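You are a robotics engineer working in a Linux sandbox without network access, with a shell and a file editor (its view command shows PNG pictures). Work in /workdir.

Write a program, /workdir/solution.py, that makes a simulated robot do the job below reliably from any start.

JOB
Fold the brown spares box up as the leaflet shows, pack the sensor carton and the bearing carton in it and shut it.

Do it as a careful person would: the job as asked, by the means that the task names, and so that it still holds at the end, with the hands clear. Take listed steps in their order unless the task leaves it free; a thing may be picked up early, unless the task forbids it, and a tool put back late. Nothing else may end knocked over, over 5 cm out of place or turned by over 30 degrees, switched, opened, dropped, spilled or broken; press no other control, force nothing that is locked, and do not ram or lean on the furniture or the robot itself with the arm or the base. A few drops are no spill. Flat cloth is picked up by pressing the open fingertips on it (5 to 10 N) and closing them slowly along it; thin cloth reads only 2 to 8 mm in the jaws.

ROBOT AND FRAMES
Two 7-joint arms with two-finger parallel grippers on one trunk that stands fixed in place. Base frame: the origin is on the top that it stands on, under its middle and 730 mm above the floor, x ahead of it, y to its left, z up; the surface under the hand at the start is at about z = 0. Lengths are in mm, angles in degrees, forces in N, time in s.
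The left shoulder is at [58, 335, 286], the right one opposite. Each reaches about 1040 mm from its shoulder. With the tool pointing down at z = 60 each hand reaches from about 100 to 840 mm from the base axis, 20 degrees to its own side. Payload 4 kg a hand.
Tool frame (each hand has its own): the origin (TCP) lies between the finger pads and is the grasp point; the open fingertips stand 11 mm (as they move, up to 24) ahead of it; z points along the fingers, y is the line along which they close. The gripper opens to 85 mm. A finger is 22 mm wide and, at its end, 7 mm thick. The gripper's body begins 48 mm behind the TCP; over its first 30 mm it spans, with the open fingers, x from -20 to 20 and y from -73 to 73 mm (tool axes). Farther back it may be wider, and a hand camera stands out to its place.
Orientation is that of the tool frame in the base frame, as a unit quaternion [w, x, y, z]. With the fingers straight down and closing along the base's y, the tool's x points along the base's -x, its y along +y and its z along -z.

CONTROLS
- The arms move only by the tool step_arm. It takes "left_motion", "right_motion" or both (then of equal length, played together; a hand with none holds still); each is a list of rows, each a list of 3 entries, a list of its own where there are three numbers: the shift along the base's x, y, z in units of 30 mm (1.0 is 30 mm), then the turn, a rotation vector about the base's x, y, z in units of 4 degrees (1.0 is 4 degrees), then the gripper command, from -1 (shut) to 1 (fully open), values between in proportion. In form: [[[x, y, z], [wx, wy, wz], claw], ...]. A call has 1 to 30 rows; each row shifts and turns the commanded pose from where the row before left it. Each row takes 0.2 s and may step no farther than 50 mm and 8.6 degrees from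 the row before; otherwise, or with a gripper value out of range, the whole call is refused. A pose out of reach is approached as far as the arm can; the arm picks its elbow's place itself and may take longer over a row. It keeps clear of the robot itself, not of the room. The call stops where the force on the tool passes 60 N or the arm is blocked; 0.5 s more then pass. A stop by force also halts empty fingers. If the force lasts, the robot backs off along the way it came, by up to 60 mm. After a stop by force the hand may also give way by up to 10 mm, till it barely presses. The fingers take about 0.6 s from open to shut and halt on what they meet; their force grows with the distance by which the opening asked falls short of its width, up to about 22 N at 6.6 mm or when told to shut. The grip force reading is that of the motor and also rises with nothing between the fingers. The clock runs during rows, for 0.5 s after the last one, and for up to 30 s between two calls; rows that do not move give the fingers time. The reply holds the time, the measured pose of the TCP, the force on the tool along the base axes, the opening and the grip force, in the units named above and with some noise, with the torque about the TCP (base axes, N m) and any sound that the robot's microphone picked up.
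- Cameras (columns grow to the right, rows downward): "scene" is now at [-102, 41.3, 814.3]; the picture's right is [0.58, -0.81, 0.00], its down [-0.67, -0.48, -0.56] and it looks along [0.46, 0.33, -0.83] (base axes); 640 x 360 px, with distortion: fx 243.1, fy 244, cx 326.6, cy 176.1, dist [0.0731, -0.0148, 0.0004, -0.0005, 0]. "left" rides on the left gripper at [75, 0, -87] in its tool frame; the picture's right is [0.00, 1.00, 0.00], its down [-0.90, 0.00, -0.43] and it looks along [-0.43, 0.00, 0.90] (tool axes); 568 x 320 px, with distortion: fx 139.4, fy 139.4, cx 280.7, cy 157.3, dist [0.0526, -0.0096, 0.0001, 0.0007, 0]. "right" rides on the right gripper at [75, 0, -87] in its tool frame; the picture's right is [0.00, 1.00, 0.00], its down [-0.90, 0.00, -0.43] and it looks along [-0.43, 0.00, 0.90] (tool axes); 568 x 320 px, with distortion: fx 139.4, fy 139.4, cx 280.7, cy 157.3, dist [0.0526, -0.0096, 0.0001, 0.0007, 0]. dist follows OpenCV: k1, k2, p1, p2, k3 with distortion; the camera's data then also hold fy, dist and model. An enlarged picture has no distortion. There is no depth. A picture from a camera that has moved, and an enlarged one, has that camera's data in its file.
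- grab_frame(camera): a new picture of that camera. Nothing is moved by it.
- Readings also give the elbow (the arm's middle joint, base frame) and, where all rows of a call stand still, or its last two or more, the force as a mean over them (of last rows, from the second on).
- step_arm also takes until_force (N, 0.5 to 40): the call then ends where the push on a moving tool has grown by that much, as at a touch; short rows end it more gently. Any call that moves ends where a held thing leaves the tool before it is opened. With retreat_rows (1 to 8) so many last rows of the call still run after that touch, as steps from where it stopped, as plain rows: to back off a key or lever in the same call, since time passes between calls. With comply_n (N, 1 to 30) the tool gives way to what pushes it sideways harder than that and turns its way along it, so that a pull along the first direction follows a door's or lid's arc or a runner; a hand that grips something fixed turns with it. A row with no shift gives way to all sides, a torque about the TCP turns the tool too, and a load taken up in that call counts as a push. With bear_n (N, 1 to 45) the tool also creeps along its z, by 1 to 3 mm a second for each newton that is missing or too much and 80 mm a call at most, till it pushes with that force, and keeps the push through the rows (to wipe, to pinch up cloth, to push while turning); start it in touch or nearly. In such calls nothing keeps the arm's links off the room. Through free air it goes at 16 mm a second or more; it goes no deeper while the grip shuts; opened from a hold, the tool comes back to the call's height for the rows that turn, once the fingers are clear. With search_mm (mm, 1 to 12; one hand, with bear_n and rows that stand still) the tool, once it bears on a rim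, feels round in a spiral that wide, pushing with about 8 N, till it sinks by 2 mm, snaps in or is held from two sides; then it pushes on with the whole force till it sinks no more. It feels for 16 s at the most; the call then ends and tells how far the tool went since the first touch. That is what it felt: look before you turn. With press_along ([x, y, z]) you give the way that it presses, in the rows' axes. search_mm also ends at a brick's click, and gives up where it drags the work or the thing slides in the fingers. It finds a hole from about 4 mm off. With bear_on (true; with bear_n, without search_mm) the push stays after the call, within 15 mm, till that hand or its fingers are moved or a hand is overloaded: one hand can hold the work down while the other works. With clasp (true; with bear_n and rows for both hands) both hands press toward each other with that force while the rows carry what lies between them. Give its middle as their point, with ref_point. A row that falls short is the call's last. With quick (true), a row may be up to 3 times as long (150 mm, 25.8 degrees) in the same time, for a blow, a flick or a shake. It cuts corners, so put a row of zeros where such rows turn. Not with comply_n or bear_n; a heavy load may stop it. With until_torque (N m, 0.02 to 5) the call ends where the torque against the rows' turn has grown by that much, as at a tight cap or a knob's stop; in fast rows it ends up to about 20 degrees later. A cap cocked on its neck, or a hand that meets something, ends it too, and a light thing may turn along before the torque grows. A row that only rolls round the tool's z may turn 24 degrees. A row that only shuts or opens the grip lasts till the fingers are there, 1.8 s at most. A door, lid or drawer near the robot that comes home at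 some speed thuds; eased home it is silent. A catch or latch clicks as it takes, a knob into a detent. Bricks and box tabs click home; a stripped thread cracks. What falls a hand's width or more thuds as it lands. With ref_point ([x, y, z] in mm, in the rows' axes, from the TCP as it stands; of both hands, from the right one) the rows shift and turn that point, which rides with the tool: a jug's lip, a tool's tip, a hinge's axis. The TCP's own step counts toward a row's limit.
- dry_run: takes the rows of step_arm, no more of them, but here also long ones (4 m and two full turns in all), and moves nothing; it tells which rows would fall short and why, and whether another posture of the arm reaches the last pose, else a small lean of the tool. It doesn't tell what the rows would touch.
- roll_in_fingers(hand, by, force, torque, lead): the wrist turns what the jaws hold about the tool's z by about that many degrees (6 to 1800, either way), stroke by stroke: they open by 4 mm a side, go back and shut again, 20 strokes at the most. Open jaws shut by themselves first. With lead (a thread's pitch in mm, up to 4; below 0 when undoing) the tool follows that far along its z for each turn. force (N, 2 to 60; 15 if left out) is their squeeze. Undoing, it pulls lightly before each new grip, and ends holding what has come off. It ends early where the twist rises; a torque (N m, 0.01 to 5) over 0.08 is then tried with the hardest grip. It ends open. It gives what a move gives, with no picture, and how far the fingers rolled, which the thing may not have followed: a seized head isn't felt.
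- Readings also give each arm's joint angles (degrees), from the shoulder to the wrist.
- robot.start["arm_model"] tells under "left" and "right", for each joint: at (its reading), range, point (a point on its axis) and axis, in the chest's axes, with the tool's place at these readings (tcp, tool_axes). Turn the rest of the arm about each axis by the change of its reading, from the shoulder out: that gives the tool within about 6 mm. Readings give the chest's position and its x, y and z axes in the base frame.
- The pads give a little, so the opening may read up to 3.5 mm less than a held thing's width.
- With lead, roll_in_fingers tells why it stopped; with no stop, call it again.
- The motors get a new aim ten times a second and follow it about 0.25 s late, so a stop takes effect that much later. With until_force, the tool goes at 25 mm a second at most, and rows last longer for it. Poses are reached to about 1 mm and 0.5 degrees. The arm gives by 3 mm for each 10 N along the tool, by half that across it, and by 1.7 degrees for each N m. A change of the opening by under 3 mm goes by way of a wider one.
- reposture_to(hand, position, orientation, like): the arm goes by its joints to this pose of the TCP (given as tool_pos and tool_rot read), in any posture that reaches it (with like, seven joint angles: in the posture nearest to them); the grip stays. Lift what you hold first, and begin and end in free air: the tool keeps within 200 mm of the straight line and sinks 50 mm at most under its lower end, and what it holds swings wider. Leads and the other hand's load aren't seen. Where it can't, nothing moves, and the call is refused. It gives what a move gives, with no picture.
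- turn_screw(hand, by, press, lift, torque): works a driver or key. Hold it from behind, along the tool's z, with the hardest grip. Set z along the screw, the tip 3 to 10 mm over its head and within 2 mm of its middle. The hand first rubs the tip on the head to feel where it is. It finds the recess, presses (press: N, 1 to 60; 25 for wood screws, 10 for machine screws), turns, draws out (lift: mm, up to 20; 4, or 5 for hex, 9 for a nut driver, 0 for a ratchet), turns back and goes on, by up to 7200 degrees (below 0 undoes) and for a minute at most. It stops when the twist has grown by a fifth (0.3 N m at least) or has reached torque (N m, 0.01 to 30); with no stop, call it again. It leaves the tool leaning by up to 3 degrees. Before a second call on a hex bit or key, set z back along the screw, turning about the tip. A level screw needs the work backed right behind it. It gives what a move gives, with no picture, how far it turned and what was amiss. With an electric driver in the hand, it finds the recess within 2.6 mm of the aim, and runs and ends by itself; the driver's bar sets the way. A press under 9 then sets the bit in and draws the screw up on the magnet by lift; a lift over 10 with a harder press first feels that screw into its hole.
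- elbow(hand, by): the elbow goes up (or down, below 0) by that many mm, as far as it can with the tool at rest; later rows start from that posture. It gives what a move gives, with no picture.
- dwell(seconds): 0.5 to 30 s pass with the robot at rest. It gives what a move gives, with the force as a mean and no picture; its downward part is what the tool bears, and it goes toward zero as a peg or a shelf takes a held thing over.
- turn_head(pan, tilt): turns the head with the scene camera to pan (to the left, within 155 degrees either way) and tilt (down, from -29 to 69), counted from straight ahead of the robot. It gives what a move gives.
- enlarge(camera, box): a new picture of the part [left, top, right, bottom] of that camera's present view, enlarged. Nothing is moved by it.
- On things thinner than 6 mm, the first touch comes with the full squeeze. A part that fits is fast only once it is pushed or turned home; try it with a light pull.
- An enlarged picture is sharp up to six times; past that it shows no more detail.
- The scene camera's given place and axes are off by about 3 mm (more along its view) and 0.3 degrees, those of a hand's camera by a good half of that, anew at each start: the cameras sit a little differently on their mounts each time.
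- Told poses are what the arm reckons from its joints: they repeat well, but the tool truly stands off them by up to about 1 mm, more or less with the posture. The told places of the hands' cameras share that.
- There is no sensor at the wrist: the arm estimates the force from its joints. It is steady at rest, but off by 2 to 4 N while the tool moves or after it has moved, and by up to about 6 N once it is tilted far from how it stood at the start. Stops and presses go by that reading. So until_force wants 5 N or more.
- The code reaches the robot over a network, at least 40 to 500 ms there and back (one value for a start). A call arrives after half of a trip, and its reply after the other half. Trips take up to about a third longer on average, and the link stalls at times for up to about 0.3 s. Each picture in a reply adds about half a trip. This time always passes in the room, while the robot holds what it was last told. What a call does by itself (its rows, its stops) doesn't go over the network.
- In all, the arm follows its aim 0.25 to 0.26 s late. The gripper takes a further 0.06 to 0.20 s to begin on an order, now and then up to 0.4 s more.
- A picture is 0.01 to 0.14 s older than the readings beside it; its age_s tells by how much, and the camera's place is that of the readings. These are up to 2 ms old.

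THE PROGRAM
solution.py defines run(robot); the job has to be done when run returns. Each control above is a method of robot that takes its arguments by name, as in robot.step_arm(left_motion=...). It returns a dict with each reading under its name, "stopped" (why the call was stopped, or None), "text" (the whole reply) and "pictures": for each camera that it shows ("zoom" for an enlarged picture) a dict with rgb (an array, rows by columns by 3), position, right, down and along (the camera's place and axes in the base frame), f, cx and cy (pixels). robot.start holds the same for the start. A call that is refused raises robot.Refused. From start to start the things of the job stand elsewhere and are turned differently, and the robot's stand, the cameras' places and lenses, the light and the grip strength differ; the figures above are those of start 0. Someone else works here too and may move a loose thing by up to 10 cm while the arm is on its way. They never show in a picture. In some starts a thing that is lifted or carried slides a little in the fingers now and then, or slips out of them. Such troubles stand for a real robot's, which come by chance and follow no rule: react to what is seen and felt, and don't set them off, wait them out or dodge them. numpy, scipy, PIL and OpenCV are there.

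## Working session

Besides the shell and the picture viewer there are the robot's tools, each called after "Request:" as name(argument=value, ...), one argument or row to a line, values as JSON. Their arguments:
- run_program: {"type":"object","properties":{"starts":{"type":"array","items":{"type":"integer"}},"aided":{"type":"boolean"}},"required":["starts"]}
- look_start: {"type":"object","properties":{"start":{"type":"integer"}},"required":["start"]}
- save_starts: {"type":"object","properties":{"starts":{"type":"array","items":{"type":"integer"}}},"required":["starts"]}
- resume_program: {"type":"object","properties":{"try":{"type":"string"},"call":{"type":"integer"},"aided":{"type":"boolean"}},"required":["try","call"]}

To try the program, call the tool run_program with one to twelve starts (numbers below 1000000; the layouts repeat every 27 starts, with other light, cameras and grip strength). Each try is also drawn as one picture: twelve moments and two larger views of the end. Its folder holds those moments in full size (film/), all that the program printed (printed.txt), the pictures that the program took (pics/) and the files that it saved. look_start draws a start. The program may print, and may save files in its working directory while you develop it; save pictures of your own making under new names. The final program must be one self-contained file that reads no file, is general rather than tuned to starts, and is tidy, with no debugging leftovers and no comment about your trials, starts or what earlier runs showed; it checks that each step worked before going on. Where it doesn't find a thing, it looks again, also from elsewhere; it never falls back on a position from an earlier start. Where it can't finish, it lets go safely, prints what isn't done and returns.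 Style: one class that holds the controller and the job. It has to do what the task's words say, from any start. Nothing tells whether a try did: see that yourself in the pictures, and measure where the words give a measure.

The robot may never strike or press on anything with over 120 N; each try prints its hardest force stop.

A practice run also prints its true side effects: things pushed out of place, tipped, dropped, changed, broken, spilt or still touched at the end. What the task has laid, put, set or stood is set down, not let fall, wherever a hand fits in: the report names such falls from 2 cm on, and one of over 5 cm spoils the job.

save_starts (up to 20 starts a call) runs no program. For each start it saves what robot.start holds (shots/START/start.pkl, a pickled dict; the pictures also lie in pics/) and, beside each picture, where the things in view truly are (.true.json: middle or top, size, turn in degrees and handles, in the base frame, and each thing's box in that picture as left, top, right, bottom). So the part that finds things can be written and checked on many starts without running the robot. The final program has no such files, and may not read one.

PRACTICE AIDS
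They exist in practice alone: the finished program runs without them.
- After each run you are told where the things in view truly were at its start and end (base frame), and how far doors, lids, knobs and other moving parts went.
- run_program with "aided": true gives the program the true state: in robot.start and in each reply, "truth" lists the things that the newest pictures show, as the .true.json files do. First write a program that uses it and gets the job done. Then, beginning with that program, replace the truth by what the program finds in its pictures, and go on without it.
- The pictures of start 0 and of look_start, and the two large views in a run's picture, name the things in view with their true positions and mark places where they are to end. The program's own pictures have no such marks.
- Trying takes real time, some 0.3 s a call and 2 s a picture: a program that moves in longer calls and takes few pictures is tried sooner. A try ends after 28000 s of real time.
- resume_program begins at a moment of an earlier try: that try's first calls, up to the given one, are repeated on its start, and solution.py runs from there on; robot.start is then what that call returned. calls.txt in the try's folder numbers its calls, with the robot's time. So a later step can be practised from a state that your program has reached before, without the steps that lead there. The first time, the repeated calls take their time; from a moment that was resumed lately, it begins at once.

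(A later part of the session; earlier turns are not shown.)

```bash
cd /workdir && ls && ls runs | tail -15 && wc -l dev/parts/*.py solution.py
```

```text
dev
pics
runs
shots
solution.py
start0
033_start11
034_start11
034_start15
034_start19
034_start7
035_start7
036_start7
037_start0
037_start18
037_start19
037_start23
037_start25
037_start4
037_start6
037_start7
   178 dev/parts/a_geometry.py
   214 dev/parts/b_vision.py
   711 dev/parts/c_job.py
  1207 solution.py
  2310 total
```

```bash
cd /workdir && cat dev/parts/a_geometry.py dev/parts/b_vision.py
```

```text
"""Folds the flat spares box, packs the two cartons in it and shuts the lid.

Box frame: the origin is the middle of the base, U runs across the box and V
from its front towards the lid. The box is worked on with its front pointing
away from the robot, so that +U is the left hand's side. Lengths are in mm,
angles in degrees, forces in N. A hinge angle is 0 where the card lies flat.
"""
import re
from types import SimpleNamespace

import cv2
import numpy as np
from scipy.optimize import least_squares
from scipy.spatial.transform import Rotation

U, V, UP = np.eye(3)
HANDS = ('left', 'right')
OTHER = {'left': 'right', 'right': 'left'}
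SIGN = {'left': 1, 'right': -1}

# The robot.
SHOULDER = {'left': np.array([60., 330., 285.]), 'right': np.array([60., -330., 285.])}
WRIST_TO_TIP = 334
WRIST_NEAREST, WRIST_FARTHEST = 252, 720    # from the arm's own column and shoulder
COLUMN_CLEARANCE = 135                      # of the right wrist from the left column
CLEAR_OF_MAST = 45                          # least x of the right wrist
OPEN = 85
FINGER_HALF_WIDTH = 11
BENCH = (120, 440, 50, 470)                 # x and y limits of what both hands reach
DRAG_GAIN = (1.12, 1.12, 1.8)               # the fingers' x, y and turn for each unit of the blank's
MAP, MAP_STEP = (80, 640, -100, 800), 4     # limits and grain of the map of the table

# The cartons: length, width, height, rim colour and place along V in the box.
CARTONS = {'sensor carton': (72, 44, 19, 'blue', -23),
           'bearing carton': (50, 40, 20, 'yellow', 28)}

# The blank. Panel: parent, point on the hinge, way to the free edge, corners.
CARD = 3.0
WALL_TOP = 50.5
PANELS = {
    'base': (None, (0, 0), V, [(-86.3, -66.5), (86.3, -66.5), (86.3, 66.5), (-86.3, 66.5)]),
    'front wall': ('base', (0, -66.5), -V, [(-87, -66.5), (87, -66.5), (87, -114.5), (-87, -114.5)]),
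    'wall top': ('front wall', (0, -114.5), -V, [(-82.5, -114.5), (82.5, -114.5), (82.5, -121), (-82.5, -121)]),
    'inner wall': ('wall top', (0, -121), -V, [(-82.5, -121), (82.5, -121), (82, -165.5), (-82, -165.5)]),
    'back wall': ('base', (0, 66.5), V, [(-87, 66.5), (87, 66.5), (87, 113.5), (-87, 113.5)]),
    'lid': ('back wall', (0, 113.5), V, [(-82.5, 113.5), (82.5, 113.5), (82.5, 237.5), (-82.5, 237.5)]),
    'flap': ('lid', (0, 238), V, [(-77.5, 237.5), (77.5, 237.5), (65.5, 276), (-65.5, 276)]),
}
FRONT_ROLLED = {'front wall': 89.5, 'wall top': 86, 'inner wall': 94}
FRONT_EAR = np.array([(89.5, -63), (131.5, -63), (131.5, -103), (122, -123), (89.5, -123)])
BACK_EAR = np.array([(89.5, 63), (131.5, 63), (131.5, 98), (122, 117.5), (89.5, 117.5)])
TAB = np.array([(32, -165.5), (65, -165.5), (65, -168.5), (32, -168.5)])
WING = np.array([(82, 119.5), (90, 122), (99, 128), (110, 142), (121, 163), (121, 215), (82, 231)])
for _hand, _k in SIGN.items():
    PANELS[f'{_hand} side'] = ('base', (86.3 * _k, 0), U * _k,
                               np.array([(86.3, -63), (133.5, -63), (133.5, 63), (86.3, 63)]) * (_k, 1))
    PANELS[f'{_hand} front ear'] = (f'{_hand} side', (0, -63), -V, FRONT_EAR * (_k, 1))
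    PANELS[f'{_hand} back ear'] = (f'{_hand} side', (0, 63), V, BACK_EAR * (_k, 1))
    PANELS[f'{_hand} tab'] = ('inner wall', (0, -165.5), -V, TAB * (_k, 1))
    PANELS[f'{_hand} wing'] = ('lid', (82 * _k, 0), U * _k, WING * (_k, 1))


# ------------------------------------------------------------------ geometry

def sin(angle):
    return np.sin(np.radians(angle))


def cos(angle):
    return np.cos(np.radians(angle))


def wrap(angle):
    return (angle + 180) % 360 - 180


def azimuth(vector):
    return np.degrees(np.arctan2(vector[1], vector[0]))


def turn(axis, angle):
    """The rotation about a unit axis."""
    return Rotation.from_rotvec(np.multiply(axis, angle), degrees=True).as_matrix()


def place(pose, points):
    """Points of a thing at (x, y, yaw) in the base frame. Several poses give a table of points."""
    x, y, yaw = np.asarray(pose, float).T[..., None] if np.ndim(pose) > 1 else pose
    u, v, z = np.asarray(points, float).T
    across = x + u * cos(yaw) - v * sin(yaw)
    return np.stack([across, y + u * sin(yaw) + v * cos(yaw), z + 0 * across], -1)


def unplace(pose, points):
    return (points - np.array([pose[0], pose[1], 0])) @ turn(UP, pose[2])


def attitude(camera, lean=(0, 0)):
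    """A downward tool with its camera at that azimuth and its wrist leaning that way."""
    return turn(np.cross(UP, [lean[0], lean[1], 0]), 1) @ turn(UP, camera) @ np.diag([1., -1., -1.])


def camera_and_lean(axes):
    """The inverse of attitude()."""
    back = -axes[:, 2]
    level = np.hypot(back[0], back[1])
    lean = back[:2] / max(level, 1e-9) * np.degrees(np.arctan2(level, back[2]))
    return azimuth(turn(np.cross(UP, [*lean, 0]), -1) @ axes[:, 0]), lean


def finger_length(opening):
    """How far the fingertips stand ahead of the TCP."""
    return np.sqrt(57.5 ** 2 - (opening / 2 - 5.5) ** 2) - 33.3


def touching(point, axes, contact=None, opening=None):
    """The goal (TCP, axes, opening) that brings a contact point of the tool, by default its tip, to a point."""
    contact = [0, 0, finger_length(opening or 0)] if contact is None else contact
    return np.asarray(point, float) - axes @ contact, axes, opening


def reachable_lean(hand, tip, lean=(0, 0)):
    """That lean, changed as far as it takes to keep the wrist within the arm's range."""
    wrist = tip[:2] + WRIST_TO_TIP * np.radians(lean) - SHOULDER[hand][:2]
    radius = np.linalg.norm(wrist)
    missing = np.clip(radius, WRIST_NEAREST + 8, WRIST_FARTHEST - 20) - radius
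    return lean + np.degrees(missing / WRIST_TO_TIP) * wrist / radius


def toe(axes, facing):
    """The lowest corner of that broad face of the shut fingers which looks against facing."""
    return [-FINGER_HALF_WIDTH * np.sign(axes[:, 0] @ facing),
            -6 * np.clip(20 * axes[2, 1], -1, 1), finger_length(0)]


def on_lid(u, wall, lid, along, off=CARD / 2):
    """A point on the outside of the lid, that far along it from its hinge."""
    slope = wall + lid
    return np.array([u, 66.5 + 47 * cos(wall) + along * cos(slope) + off * sin(slope),
                     CARD / 2 + 47 * sin(wall) + along * sin(slope) - off * cos(slope)])


def slabs(angles):
    """The corners of every panel in the box frame, as [face, corner, xyz]."""
    frames, result = {None: (np.eye(3), np.zeros(3))}, []
    for name, (parent, hinge, outward, corners) in PANELS.items():
        axes, origin = frames[parent]
        hinge = np.array([*hinge, CARD / 2])
        bend = turn(np.cross(outward, UP), angles.get(name, 0))
        axes, origin = frames[name] = axes @ bend, origin + axes @ (hinge - bend @ hinge)
        result.append(np.array([[(u, v, z) for u, v in corners] for z in (0, CARD)]) @ axes.T + origin)
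    return result


def footprint(angles, margin):
    """Points on the table that ring the box at a margin."""
    plan = np.zeros((800, 800), np.uint8)
    for slab in slabs(angles):
        cv2.fillConvexPoly(plan, cv2.convexHull((slab.reshape(-1, 3)[:, :2] + 400).astype(np.int32)), 1)
    near = cv2.distanceTransform(1 - plan, cv2.DIST_L2, 3) <= margin
    ring = cv2.findContours(near.astype(np.uint8), cv2.RETR_EXTERNAL, cv2.CHAIN_APPROX_NONE)[0][0]
    return np.pad(ring[::14, 0] - 400., ((0, 0), (0, 1)))


def table_grid(x0, x1, y0, y1, step):
    """Points on the table, as [x, y, xyz]."""
    x, y = np.meshgrid(np.arange(x0, x1 + step / 2, step), np.arange(y0, y1 + step / 2, step), indexing='ij')
    return np.stack([x, y, np.zeros_like(x)], -1).astype(float)


def map_cells(points):
    """The column and row of points in the map of the table."""
    return (points[..., 1::-1] - [MAP[2], MAP[0]]) / MAP_STEP


def carton_corners(name, pose):
    length, width, *_ = CARTONS[name]
    return place(pose, np.array([(1, 1, 0), (1, -1, 0), (-1, -1, 0), (-1, 1, 0)]) * (length / 2, width / 2, 0))
# -------------------------------------------------------------------- vision

def project(view, points):
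    rays = (points - view.position) @ view.matrix.T
    return rays[..., :2] / np.maximum(rays[..., 2:], 1)


def back_project(view, pixels, height):
    rays = np.pad(pixels, ((0, 0), (0, 1)), constant_values=1) @ np.linalg.inv(view.matrix).T
    return view.position + rays * (height - view.position[2]) / rays[:, 2:]


def sample(image, pixels):
    """The image at a table of pixel positions, NaN outside it."""
    return cv2.remap(image, pixels.astype(np.float32), None, cv2.INTER_LINEAR, borderValue=np.nan)


def peak(values, width):
    """The most frequent value."""
    bins = np.arange(-1, 2, 0.01)
    counts = np.histogram(values, bins)[0].astype(np.float32)
    return bins[np.argmax(cv2.GaussianBlur(counts[None], (0, 0), width / 0.01))] + 0.005


def make_view(picture, offset=(0, 0, 0), balance=None):
    """An undistorted picture, with maps of its colours relative to the table's and the card's."""
    lens = np.array([[picture['f'], 0, picture['cx'] - 0.5],
                     [0, picture.get('fy', picture['f']), picture['cy'] - 0.5], [0, 0, 1]])
    rgb = cv2.undistort(np.asarray(picture['rgb'], np.float32), lens, picture.get('dist'))
    rgb = cv2.GaussianBlur(rgb, (0, 0), 0.6)
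    axes = np.array([picture[key] for key in ('right', 'down', 'along')])
    view = SimpleNamespace(position=picture['position'] + offset @ axes, axes=axes, matrix=lens @ axes)
    red, green, blue = np.log(rgb + 2).transpose(2, 0, 1)
    unknown = np.where(rgb.max(2) < 0.2 * np.percentile(rgb, 95), np.nan, 0).astype(np.float32)
    warmth, greenness = red - blue + unknown, green - (red + blue) / 2 + unknown
    if balance is None:
        bench = project(view, table_grid(*BENCH, 4))
        warm, tint = sample(warmth, bench), sample(greenness, bench)
        table = peak(warm[warm < np.nanpercentile(warm, 10) + 0.25], 0.02)
        card = peak(np.append(warm[(warm > table + 0.3) & (warm < table + 0.85)], table + 0.55), 0.03)
        balance = table, card, np.nanmedian(tint[abs(warm - table) < 0.1])
    view.balance = table, card, tint = tuple(map(float, balance))
    view.brightness = green + unknown
    view.warmth = (warmth - table) / (card - table)
    view.card = np.clip(np.minimum(view.warmth, (1.9 - view.warmth) / 0.45), 0, 1)
    view.blue = (table - warmth) / 0.3
    view.yellow = np.minimum((greenness - tint - 0.06 * view.warmth) / 0.07, view.warmth / 0.25)
    return view


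def silhouette(view, pose, angles, scale=1):
    mask = np.zeros(np.multiply(view.card.shape, scale), np.uint8)
    for slab in slabs(angles):
        pixels = (project(view, place(pose, slab.reshape(-1, 3))) + 0.5) * scale - 0.5
        cv2.fillConvexPoly(mask, cv2.convexHull(np.round(pixels * 8).astype(np.int32)), 1, shift=3)
    return mask.astype(np.float32)


def search_box(views, angles, area, yaws, step):
    """The pose on a grid at which the panels lie on card and the ring round them does not."""
    inside = np.vstack([slab[1].mean(0) + share * (slab[1] - slab[1].mean(0))
                        for slab in slabs(angles) for share in (0.45, 0.85)])
    ring = footprint(angles, 12)
    weights = np.r_[np.full(len(inside), 1 / len(inside)), np.full(len(ring), -1 / len(ring))]
    centres = table_grid(*area, step).reshape(-1, 1, 3)
    best = (-np.inf, None)
    for yaw in yaws:
        points = centres + place((0, 0, yaw), np.vstack([inside, ring]))
        scores = sum(np.nan_to_num(sample(view.card, project(view, points)) - 0.5) for view in views) @ weights
        best = max(best, (scores.max(), (*centres[scores.argmax(), 0, :2], yaw)), key=lambda entry: entry[0])
    return np.array(best[1])


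def edge_weights():
    """Rows that mix the panels' corners into points along their edges, and into the edges' directions."""
    flat = slabs({})
    corners = np.eye(sum(slab.size // 3 for slab in flat))
    points, directions, first = [], [], 0
    for face in (face for slab in flat for face in slab):
        for i, j in enumerate(np.roll(np.arange(len(face)), -1)):
            count = int(np.linalg.norm(face[j] - face[i]) // 7)
            for share in (np.arange(count) + 0.5) / max(count, 1):
                points.append(corners[first + i] * (1 - share) + corners[first + j] * share)
                directions.append(corners[first + j] - corners[first + i])
        first += len(face)
    return np.array(points), np.array(directions)


EDGE_POINTS, EDGE_DIRECTIONS = edge_weights()


def all_corners(pose, angles):
    return place(pose, np.vstack([slab.reshape(-1, 3) for slab in slabs(angles)]))


def match_outline(view, pose, angles, span):
    """Looks for the card's edge up to span pixels to either side of the expected outline."""
    corners = all_corners(pose, angles)
    points = EDGE_POINTS @ corners
    pixels = project(view, points)
    along = project(view, points + 0.01 * EDGE_DIRECTIONS @ corners) - pixels
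    normals = along[:, ::-1] * [1, -1] / (np.linalg.norm(along, axis=1, keepdims=True) + 1e-9)
    mask = silhouette(view, pose, angles, 4)
    across = np.array([-3.5, -2, -0.5, 0.5, 2, 3.5])[:, None]
    covered = sample(mask, (pixels[:, None] + across * normals[:, None] + 0.5) * 4 - 0.5)
    side = covered[:, :3].sum(1) - covered[:, 3:].sum(1)
    normals *= np.sign(side)[:, None]
    steps = np.arange(-span - 2, span + 2.1, 0.25)
    profile = sample(view.card, np.nan_to_num(pixels[:, None] + steps[:, None] * normals[:, None]))
    seen = (abs(side) > 2.7) & np.isfinite(profile[:, abs(steps) <= 2]).all(1)
    windows = np.lib.stride_tricks.sliding_window_view(profile[seen], 17, axis=1)
    drops = np.nan_to_num(windows[..., :6].mean(2) - windows[..., -6:].mean(2))
    window = windows[np.arange(len(drops)), drops.argmax(1)]
    drop = drops.max(1)
    share = (window.mean(1) - window[:, -6:].mean(1)) / np.maximum(drop, 0.1)
    shift = steps[drops.argmax(1) + 8] + (share - 0.5) * 4.25
    found = (drop > 0.4) & np.isfinite(shift)
    return SimpleNamespace(expected=seen.sum(), weights=EDGE_POINTS[seen][found], normals=normals[seen][found],
                           pixels=(pixels[seen] + shift[:, None] * normals[seen])[found], shift=shift[found])


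def fit_box(views, pose, angles, play=0.01):
    """Fits the pose, the bent hinges and, within its play, the camera's offset to the outline."""
    loose = [name for name, angle in angles.items() if angle and name not in FRONT_ROLLED]
    start = np.array([*pose, 0, 0, 0, *(angles[name] for name in loose)], float)
    spread = np.array([15, 15, 6, play, play, play] + [4] * len(loose))
    values = start

    def unpack(values):
        moved = [SimpleNamespace(position=view.position + values[3:6] @ view.axes, matrix=view.matrix, card=view.card)
                 for view in views]
        return moved, values[:3], {**angles, **dict(zip(loose, values[6:]))}

    def match_all(span):
        moved, *shape = unpack(values)
        return [match_outline(view, *shape, span) for view in moved]

    def residuals(values):
        moved, *shape = unpack(values)
        corners = all_corners(*shape)
        misses = [((project(view, match.weights @ corners) - match.pixels) * match.normals).sum(1)
                  for view, match in zip(moved, matches)]
        return np.concatenate([*misses, (values - start) / spread])

    def loss(squares):
        """Cauchy's loss for the edges, a plain one for the priors."""
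        result = np.array([np.log1p(squares), 1 / (1 + squares), -1 / (1 + squares) ** 2])
        result[0, -len(start):], result[1:, -len(start):] = squares[-len(start):], [[1], [0]]
        return result

    for span in (7, 4, 2):
        matches = match_all(span)
        values = least_squares(residuals, values, loss=loss, f_scale=span / 3, x_scale=spread, max_nfev=10).x
    matches = match_all(2)
    fitting = sum((abs(match.shift) < 1).sum() for match in matches)
    return SimpleNamespace(pose=values[:3], offset=values[3:6], angles=unpack(values)[2],
                           share=fitting / max(sum(match.expected for match in matches), 40))


def find_table_edge(views):
    """The x of the table's front edge: the nearest long step in colour that runs along y."""
    grid = table_grid(300, MAP[1], -150, 650, 2)
    steps = []
    for view in views:
        pixels = project(view, grid)
        light, warmth = sample(view.brightness, pixels), sample(view.warmth, pixels)
        step = np.hypot(light[4:] - light[:-4], 0.5 * (warmth[4:] - warmth[:-4]))
        steps.append(np.where(np.maximum(warmth[4:], warmth[:-4]) < 0.7, step, np.nan))
    steps = np.ma.masked_invalid(np.hstack(steps))
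    profile = np.where(steps.count(1) > 120, np.ma.median(steps, axis=1).filled(0), 0)
    first = np.argmax(profile > 0.4 * profile.max())
    if profile.max() < 4 * np.median(profile):
        return None
    return grid[first + np.argmax(profile[first:first + 6]) + 2, 0, 0]


def map_room(views, edge, cartons):
    """The distance of each cell of the table from the nearest carton or coloured thing, negative inside one."""
    grid = table_grid(*MAP, MAP_STEP)
    taken = np.zeros(grid.shape[:2], np.float32)
    for view in views:
        colour = np.maximum(view.warmth / 1.9, view.blue)
        taken[(sample(colour, project(view, grid)) > 1) & (grid[..., 0] < edge)] = 1
    taken = (cv2.GaussianBlur(taken, (0, 0), 1.5) > 0.4).astype(np.uint8)
    for name, pose in cartons.items():
        cv2.fillConvexPoly(taken, map_cells(carton_corners(name, pose)).round().astype(np.int32), 1)
    return MAP_STEP * (cv2.distanceTransform(1 - taken, cv2.DIST_L2, 5) - cv2.distanceTransform(taken, cv2.DIST_L2, 5))


def has_label(view, top):
    """Whether there is something white in the middle of these corners."""
    pixels = project(view, top.mean(0) + table_grid(-0.3, 0.3, -0.3, 0.3, 0.05)[..., :2] @ (top[[1, 3]] - top[0]))
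    around = project(view, top.mean(0) + np.linspace(1.5, 2.5, 9)[:, None, None] * (top - top.mean(0)))
    light = sample(view.brightness, pixels)
    white = (abs(sample(view.warmth, pixels)) < 0.5) & (light > np.median(np.nan_to_num(sample(view.brightness, around))) - 0.2)
    return white.mean() > 0.25


def find_carton(view, name, floor=0):
    """The labelled patch of the carton's colour that comes nearest to its size, or None."""
    length, width, height, colour, _ = CARTONS[name]
    strength = cv2.resize(np.nan_to_num(getattr(view, colour)), None, fx=3, fy=3)
    found = []
    for level in (0.5, 0.8, 1.2, 1.7, 2.3):
        mask = cv2.morphologyEx((strength > level).astype(np.uint8), cv2.MORPH_CLOSE, np.ones((9, 9), np.uint8))
        for contour in cv2.findContours(mask, cv2.RETR_LIST, cv2.CHAIN_APPROX_SIMPLE)[0]:
            top = back_project(view, (cv2.convexHull(contour)[:, 0] - 1) / 3, floor + height)
            (x, y), sides, yaw = cv2.minAreaRect(top[:, :2].astype(np.float32))
            misfit = abs(max(sides) - length) + abs(min(sides) - width)
            pose = np.array([x, y, yaw + 90 * (sides[1] > sides[0])])
            if (min(sides) > 0.6 * width and misfit < 45 and 0 < x < MAP[1] and MAP[2] < y < MAP[3]
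                    and has_label(view, carton_corners(name, pose) + UP * (floor + height))):
                found.append(SimpleNamespace(pose=pose, misfit=misfit))
    return min(found, key=lambda carton: carton.misfit, default=None)
```

```bash
cd /workdir && sed -n 1,380p dev/parts/c_job.py
```

```text
class BoxPacker:
    """The controller of the two arms and the job. A goal is (TCP, tool axes, opening); None keeps a part."""

    def __init__(self, robot):
        self.robot = robot
        self.reading = robot.start
        self.aim = {hand: self.measured(hand) for hand in HANDS}
        self.opening = {hand: float(np.clip(self.reading[f'{hand}_gripper_width'], 0, OPEN)) for hand in HANDS}
        self.pressing = None            # the hand that bears on the box
        self.carrying = None            # the carton in the left hand
        self.heard = ''
        self.camera_offset = {name: np.zeros(3) for name in (*HANDS, 'scene')}
        self.box = None                 # x, y, yaw
        self.angles = {name: 0.0 for name in PANELS}
        self.table_edge = None
        self.cartons = {}               # name: x, y, yaw where it was last seen
        self.room = None

    def run(self):
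        steps = [('lay the blank straight', self.lay_blank),
                 ('fold the sides up', self.fold_sides),
                 ('fold the front ears in', self.fold_front_ears),
                 ('roll the front wall in', self.fold_front),
                 ('fold the back ears in', self.fold_back_ears),
                 ('crease the wings and the flap', self.crease_lid),
                 ('raise the back wall', self.raise_back_wall),
                 *((f'pack the {name}', lambda name=name: self.pack(name)) for name in CARTONS),
                 ('shut the lid', self.shut)]
        for index, (_, step) in enumerate(steps):
            try:
                step()
            except (RuntimeError, self.robot.Refused) as trouble:
                self.let_go()
                print(f'Stopped: {trouble}. Not done: {", ".join(name for name, _ in steps[index:])}.')
                return
        print('The box is folded, packed and shut.')

    # ------------------------------------------------------------ controller

    def call(self, control, **arguments):
        reply = getattr(self.robot, control)(**arguments)
        if 'left_tool_pos' in reply:
            self.reading = reply
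        self.heard += ''.join(line for line in reply['text'].splitlines() if line.startswith('heard'))
        return reply

    def measured(self, hand):
        w, x, y, z = self.reading[f'{hand}_tool_rot']
        return np.array(self.reading[f'{hand}_tool_pos']), Rotation.from_quat([x, y, z, w]).as_matrix()

    def width(self, hand):
        return self.reading[f'{hand}_gripper_width']

    def force(self, hand):
        """The force on the tool along the box's axes."""
        return np.array(self.reading[f'{hand}_force']) @ turn(UP, self.box[2])

    def tip(self, hand, contact):
        """Where a point of the tool is in the box frame."""
        position, axes = self.measured(hand)
        return unplace(self.box, position + axes @ contact)

    def at(self, point, axes, contact=None, opening=None):
        """As touching(), with the point and the axes in the box frame."""
        return touching(place(self.box, point), turn(UP, self.box[2]) @ axes, contact, opening)

    def waypoints(self, hand, path, step, twist):
        """The path in full goals that lie step mm and twist degrees apart at most."""
        way = [(*self.aim[hand], self.opening[hand])]
        for goal in path:
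            start, start_axes, _ = way[-1]
            end, end_axes, opening = (old if new is None else new for old, new in zip(way[-1], goal))
            spin = Rotation.from_matrix(end_axes @ start_axes.T).as_rotvec(degrees=True)
            count = int(np.ceil(max(1, np.linalg.norm(end - start) / step, np.linalg.norm(spin) / twist) - 1e-6))
            way += [(start + (end - start) * share, turn(spin, share) @ start_axes, opening)
                    for share in np.arange(1, count + 1) / count]
        return way[1:]

    def row_to(self, hand, position, axes, opening):
        shift = position - self.aim[hand][0]
        spin = Rotation.from_matrix(axes @ self.aim[hand][1].T).as_rotvec(degrees=True)
        self.aim[hand], self.opening[hand] = (position, axes), opening
        return [(shift / 30).tolist(), (spin / 4).tolist(), float(2 * opening / OPEN - 1)]

    def move(self, paths, step=45, twist=8.3, **options):
        """Plays the hands' paths together. False if a push or the arm's reach cut them short."""
        ways = {hand: self.waypoints(hand, path, step, twist) for hand, path in paths.items()}
        count = max(map(len, ways.values()))
        ways = {hand: way + way[-1:] * (count - len(way)) for hand, way in ways.items()}
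        for first in range(0, count, 30):
            rows = {f'{hand}_motion': [self.row_to(hand, *goal) for goal in way[first:first + 30]]
                    for hand, way in ways.items()}
            reply = self.call('step_arm', **rows, **options)
            if reply['stopped'] or 'is now the measured one' in reply['text'] or 'out of reach' in reply['text']:
                self.aim.update({hand: self.measured(hand) for hand in ways})
                slip = re.search(r'row (\d+).*left the tool', reply['text'])
                rest = {hand: way[first + int(slip[1]) - 1:] for hand, way in ways.items()} if slip else None
                return bool(slip) and not self.carrying and self.move(rest, step, twist, **options)
        return True

    def go(self, hand, *path, **options):
        return self.move({hand: path}, **options)

    def shift(self, hand, by, **options):
        """Moves the hand along the box's axes."""
        return self.go(hand, (self.aim[hand][0] + turn(UP, self.box[2]) @ by, None, None), **options)

    def grip(self, hand, opening):
        self.go(hand, *[(None, None, opening)] * 4)

    def wait(self, seconds):
        self.call('dwell', seconds=seconds)

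    def route(self, hand, goal, height):
        """Up to a height, across, and down to the goal, never turning the camera past the arm's own column."""
        (start, start_axes), (end, end_axes, opening) = self.aim[hand], goal
        ends = []
        for position, axes in ((start, start_axes), (end, end_axes)):
            outward = azimuth(position - SHOULDER[hand])
            camera, lean = camera_and_lean(axes)
            ends.append(np.array([*position[:2], max(position[2], height), outward + wrap(camera - outward), *lean]))
        change = ends[1] - ends[0]
        count = int(np.ceil(max(1, np.linalg.norm(change[:3]) / 44, np.linalg.norm(change[3:]) / 8)))
        across = [(way[:3], attitude(way[3], way[4:]), opening) for way in np.linspace(*ends, count + 1)[1:]]
        return [(ends[0][:3], None, None)] * int(start[2] < height) + across + [goal] * int(end[2] < height)

    def travel(self, goals, height=100):
        """Takes the hands through free air to their goals."""
        if self.pressing in goals:
            self.release()
        if not self.move({hand: self.route(hand, goal, height) for hand, goal in goals.items()}):
            raise RuntimeError(f'the {" and the ".join(goals)} hand could not get to its place')

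    def bear(self, hand, force):
        """Presses down and keeps the push up while the other hand works."""
        self.call('step_arm', **{f'{hand}_motion': [self.row_to(hand, *self.aim[hand], self.opening[hand])] * 3},
                  bear_n=force, bear_on=True, press_along=[0, 0, -1])
        self.pressing = hand

    def release(self, by=(0, 0, 44)):
        hand, self.pressing = self.pressing, None
        self.aim[hand] = self.measured(hand)
        self.shift(hand, by)
        self.aim[hand] = self.measured(hand)

    def let_go(self):
        """Sets down what is held and takes both hands up."""
        try:
            if self.carrying:
                self.shift('left', [0, 0, -self.aim['left'][0][2]], step=5, until_force=7)
            for hand in HANDS:
                self.aim[hand] = self.measured(hand)
                if self.width(hand) > 1.5:
                    self.grip(hand, min(OPEN, self.width(hand) + 15))
                self.go(hand, (self.aim[hand][0] + 100 * UP, None, None), step=20)
        except self.robot.Refused:
            print('The hands could not be taken clear.')

    # --------------------------------------------------------------- looking

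    def view(self, camera):
        picture = self.call('grab_frame', camera=camera)['pictures'][camera]
        return make_view(picture, self.camera_offset[camera])

    def close_view(self, camera, whole, point, radius):
        """An enlarged view of what lies within a radius of a point."""
        half = radius * np.linalg.norm(np.cross(whole.matrix[0], whole.axes[2])) / np.linalg.norm(point - whole.position)
        frame = np.clip(project(whole, point) + [[-half], [half]], 0, whole.card.shape[::-1])
        picture = self.call('enlarge', camera=camera, box=frame.astype(int).ravel().tolist())['pictures']['zoom']
        return make_view(picture, self.camera_offset[camera], whole.balance)

    def fit(self, views, guesses=({},)):
        """Measures the box and takes the guess at its hinges that best explains the views. None if it isn't there."""
        results = [fit_box(views, self.box, {**self.angles, **guess}) for guess in guesses]
        choice = np.argmax([sum(np.nansum(silhouette(view, result.pose, result.angles) * (view.card - 0.5))
                                for view in views) for result in results])
        if results[choice].share < 0.55:
            return None
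        self.box, self.angles = results[choice].pose, {**self.angles, **guesses[choice]}
        return results[choice]

    def search(self, views, area, yaws, guesses=({},)):
        """Looks for the box all over an area."""
        last = self.box
        x, y, yaw = search_box(views, self.angles, area, yaws, 12)
        self.box = search_box(views, self.angles, (x - 12, x + 12, y - 12, y + 12), yaw + np.arange(-6, 7, 1.5), 3)
        result = self.fit(views, guesses)
        if not result:
            self.box = last
        return result

    def look(self, hand, guesses=({},), height=150):
        """Measures the box from that hand's side. The hand ends out of the other one's way."""
        for u, v, rise in ((0, 0, 0), (25, -50, 50), (10, 20, 100)):
            spot = [SIGN[hand] * (155 + u) - 35, self.box[0] - 335 + v, height + rise]
            self.travel({hand: self.at(spot, attitude(0), [0, 0, 0], 0)}, height)
            views = [self.view(hand)]
            x, y, yaw = self.box
            result = self.fit(views, guesses) or self.search(
                views, (x - 132, x + 132, y - 132, y + 132), yaw + np.arange(-36, 37, 6), guesses)
            if result:
                return result
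        raise RuntimeError('the box is not where it should be, or not in the shape it should have')

    def survey(self):
        """Finds the flat blank, the table's edge and the things to keep away from."""
        for x, y, height in ((320, 300, 340), (370, 240, 380), (280, 360, 300)):
            self.travel({hand: (np.array([x, y + 180. * sign, height]), attitude(0), 0) for hand, sign in SIGN.items()}, 150)
            views = [self.view(hand) for hand in HANDS]
            self.table_edge = self.table_edge or find_table_edge(views)
            if self.table_edge and (self.box is not None and self.fit(views)
                                    or self.search(views, (120, 520, 20, 580), np.arange(0, 360, 6))):
                close = self.close_view('left', views[0], np.array([290, 520, 0]), 240)
                cartons = {name: find_carton(close, name) for name in CARTONS}
                self.cartons.update({name: carton.pose for name, carton in cartons.items() if carton})
                self.room = map_room(views, self.table_edge, self.cartons)
                if len(self.cartons) == len(CARTONS):
                    return
        if self.room is None:
            raise RuntimeError('the flat blank or the edge of the table is not to be seen')

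    def calibrate(self, hand):
        """Finds how the hand's camera sits on its mount, from views of the blank a quarter turn apart."""
        self.travel({OTHER[hand]: self.at([-260 * SIGN[hand], 0, 200], attitude(0), [0, 0, 0], 0)})
        views = []
        for camera in (-180, -90, 0) if hand == 'left' else (90, -90, 0):
            self.travel({hand: self.at([0, 10, 150], attitude(camera), [0, 0, 0], 0)})
            views.append(self.view(hand))
        result = fit_box(views, self.box, self.angles, play=2)
        if result.share > 0.55:
            self.camera_offset[hand] += result.offset
        self.look(hand)

    # -------------------------------------------------------- moving the box

    def crowding(self, poses, outline, margin):
        """For each pose, how badly the outline runs into other things."""
        return (np.fmax(0, margin - sample(self.room, map_cells(place(poses, outline)))) ** 2).sum(1) / 100

    def best_place(self, usual, x_range, wrists):
        """The pose nearest to the usual one with room all round and the wrists' extreme places within reach."""
        poses = np.stack(np.meshgrid(np.arange(x_range[0], x_range[1] + 1, 5), usual[1] + np.arange(-120, 121, 5),
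                                     usual[2] + np.arange(-12, 16, 3)), -1).reshape(-1, 3)
        cost = (((poses - usual) / [30, 30, 6]) ** 2).sum(1) + self.crowding(poses, footprint(self.angles, 0), 42)
        for hand, point in wrists:
            wrist = place(poses, [[*point, 0]])[:, 0, :2]
            radius = {name: np.linalg.norm(wrist - SHOULDER[name][:2], axis=1) for name in HANDS}
            lacks = [WRIST_NEAREST - radius[hand], radius[hand] - WRIST_FARTHEST,
                     COLUMN_CLEARANCE - radius[OTHER[hand]], CLEAR_OF_MAST - wrist[:, 0]]
            cost += (np.maximum(0, lacks) ** 2).sum(0)
        return poses[cost.argmin()]

    def plan_drag(self, goal):
        """Poses along a curve to the goal that sweeps the blank past the other things."""
        share = np.linspace(0, 1, 25)[:, None]
        straight = self.box + share * [*(goal - self.box)[:2], wrap(goal[2] - self.box[2])]
        outline = footprint(self.angles, 0)

        def cost(poses):
            overhang = np.maximum(0, poses[:, 0] + 65 - self.table_edge).sum()
            return self.crowding(poses, outline, 12).sum() + 10 * overhang + abs(poses - straight).max() / 10

        return min((straight + 4 * share * (1 - share) * bulge
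                    for bulge in table_grid(-60, 60, -75, 75, 15).reshape(-1, 3)), key=cost)

    def drag(self, poses):
        """Slides the blank a part of the way under two fingertips. These go farther, since they slip on it."""
        self.box = poses[abs(poses[:, 2] - poses[0, 2]) <= 24][-1]
        change = (self.box - poses[0]) * DRAG_GAIN
        start = np.array([*poses[0, :2], -change[2] / 2])
        count = int(max(np.hypot(*change[:2]), 2 * abs(change[2])) // 6) + 2
        paths = {hand: [] for hand in HANDS}
        for pose in np.linspace(start, start + change, count):
            for hand, sign in SIGN.items():
                point = place(pose, [0, 105 * sign, 0])
                axes = attitude(0, reachable_lean(hand, point, [0, 12 * sign]))
                corner = FINGER_HALF_WIDTH * abs(axes[2, 0]) + 6 * abs(axes[2, 1])
                paths[hand].append(touching(point + UP * (CARD + corner - 5), axes, opening=0))
        self.travel({hand: (path[0][0] + 15 * UP, *path[0][1:]) for hand, path in paths.items()})
        if self.move({hand: path[:1] for hand, path in paths.items()}, step=4):
            self.move({hand: path[1:] for hand, path in paths.items()})

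    def lay_blank(self):
        """Brings the blank between the arms, with its front panels jutting over the table's edge."""
        for _ in range(18):
            self.survey()
            x = max(350, self.table_edge - 125)
            goal = self.best_place((x, 250, 90), (x, x), [('left', (10, -346))])
            if abs(self.box[0] - goal[0]) < 6 and abs(self.box[1] - goal[1]) < 8 and abs(wrap(self.box[2] - goal[2])) < 4:
                self.box[2] = wrap(self.box[2])
                self.calibrate('left')
                self.calibrate('right')
                return
            self.drag(self.plan_drag(goal))
        raise RuntimeError('the blank does not follow the fingers')

    def hold(self, hand, u, v, lean=None, camera=0):
        """Pins the box down with one fingertip. The other hand measures it before and after."""
        axes = attitude(camera, (20 * SIGN[hand], 0) if lean is None else lean)
        for _ in range(3):
            self.look(OTHER[hand])
            self.travel({hand: self.at([u, v, 12], axes, opening=0)})
            self.bear(hand, 28)
            self.look(OTHER[hand])
            if np.linalg.norm(self.tip(hand, [0, 0, finger_length(0)]) - [u, v, 5]) < 10:
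                return
            self.release()
        raise RuntimeError('the box could not be pinned down')

    def pinch(self, u=20):
        """Takes the front wall between the left fingers. False unless it is as thick as a rolled wall."""
        self.travel({'left': self.at([u, -63, 28], attitude(0, (10, 0)), opening=30)}, 90)
        self.grip('left', 0)
        self.box[:2] += (turn(UP, self.box[2]) @ V)[:2] * (self.tip('left', [0, 0, 0])[1] + 63)
        return 7 < self.width('left') < 12.5

    def unpinch(self):
        self.grip('left', 30)
        self.shift('left', [0, 0, 44])

    def slide_to(self, goal):
        """Slides the box by its front wall, which the left hand keeps hold of."""
        self.look('right')
        for _ in range(3):
            self.look('left')
            if self.pinch():
                position, axes = self.aim['left']
                end = place(goal, unplace(self.box, position)), turn(UP, goal[2] - self.box[2]) @ axes, None
                if self.go('left', end, step=10, twist=3):
                    self.box = np.array(goal, float)
                    self.look('right')
                    if np.linalg.norm(self.box - goal) < 6:
                        return
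            self.unpinch()
        raise RuntimeError('the box could not be moved by its front wall')

    # --------------------------------------------------------------- folding

    def bite(self, hand, hinge, outward, length, axes):
        """Lifts a flat panel by the friction of a finger on its edge. Gives how far out the edge was felt."""
        contact = toe(axes, outward)

        def on_table(distance, height=-1.2):
            return self.at(hinge + outward * distance + UP * height, axes, contact, 0)

        self.travel({hand: on_table(length + 9, 8)})
        for deeper in range(3):
            self.go(hand, on_table(length + 8), on_table(length + 2), on_table(length - 7 - deeper), step=4)
            felt = (self.tip(hand, contact) - hinge) @ outward + CARD / 2 - length
            self.go(hand, *[on_table(felt + length * cos(angle) - 8.5 - deeper + angle / 12, length * sin(angle) - 1.2)
                            for angle in (*np.arange(0, 20, 1.5), *np.arange(20, 36, 3))], step=5)
            lifted = self.force(hand) @ outward > 3.5
            if lifted:
                self.wait(1)
            self.shift(hand, outward * (length * (1 - cos(35)) + 10), step=15)
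            if lifted:
                return felt
            self.go(hand, on_table(length + 9, 8))
        return None

    def sweep(self, hand, hinge, outward, length, axes, end):
        """Pushes a lifted panel over to an angle and holds it there till the crease has set."""
        contact = toe(axes, outward)

        def ray(angle):
            return outward * cos(angle) + UP * sin(angle)

        def behind(angle):
            lean = np.interp(angle, [25, 80], [0, 20])
            overlap = np.interp(angle, [45, 90, 110, 140], [length * sin(12), length / 3, length / 3, 9])
            point = (hinge + UP * CARD / 2 + length * ray(angle) + CARD / 2 * ray(angle - 90)
                     - overlap * ray(max(angle, 90 - lean)) - outward * np.interp(angle, [12, 60], [3.5, 0]))
            return self.at(point, turn(np.cross(UP, outward), lean) @ axes, contact)

        self.travel({hand: self.at(hinge + outward * (length + 9) + UP * 8, axes, contact, 0)},
                    0 if self.aim[hand][0][2] < 80 else 100)
        self.go(hand, self.at(hinge + outward * (length + 8) - UP * 1.2, axes, contact), step=12)
        self.go(hand, *map(behind, (*range(12, 40, 4), *np.linspace(40, min(end, 135), 14))), step=8)
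        if end > 135:
            self.go(hand, *map(behind, range(142, end + 1, 7)), step=3)
```

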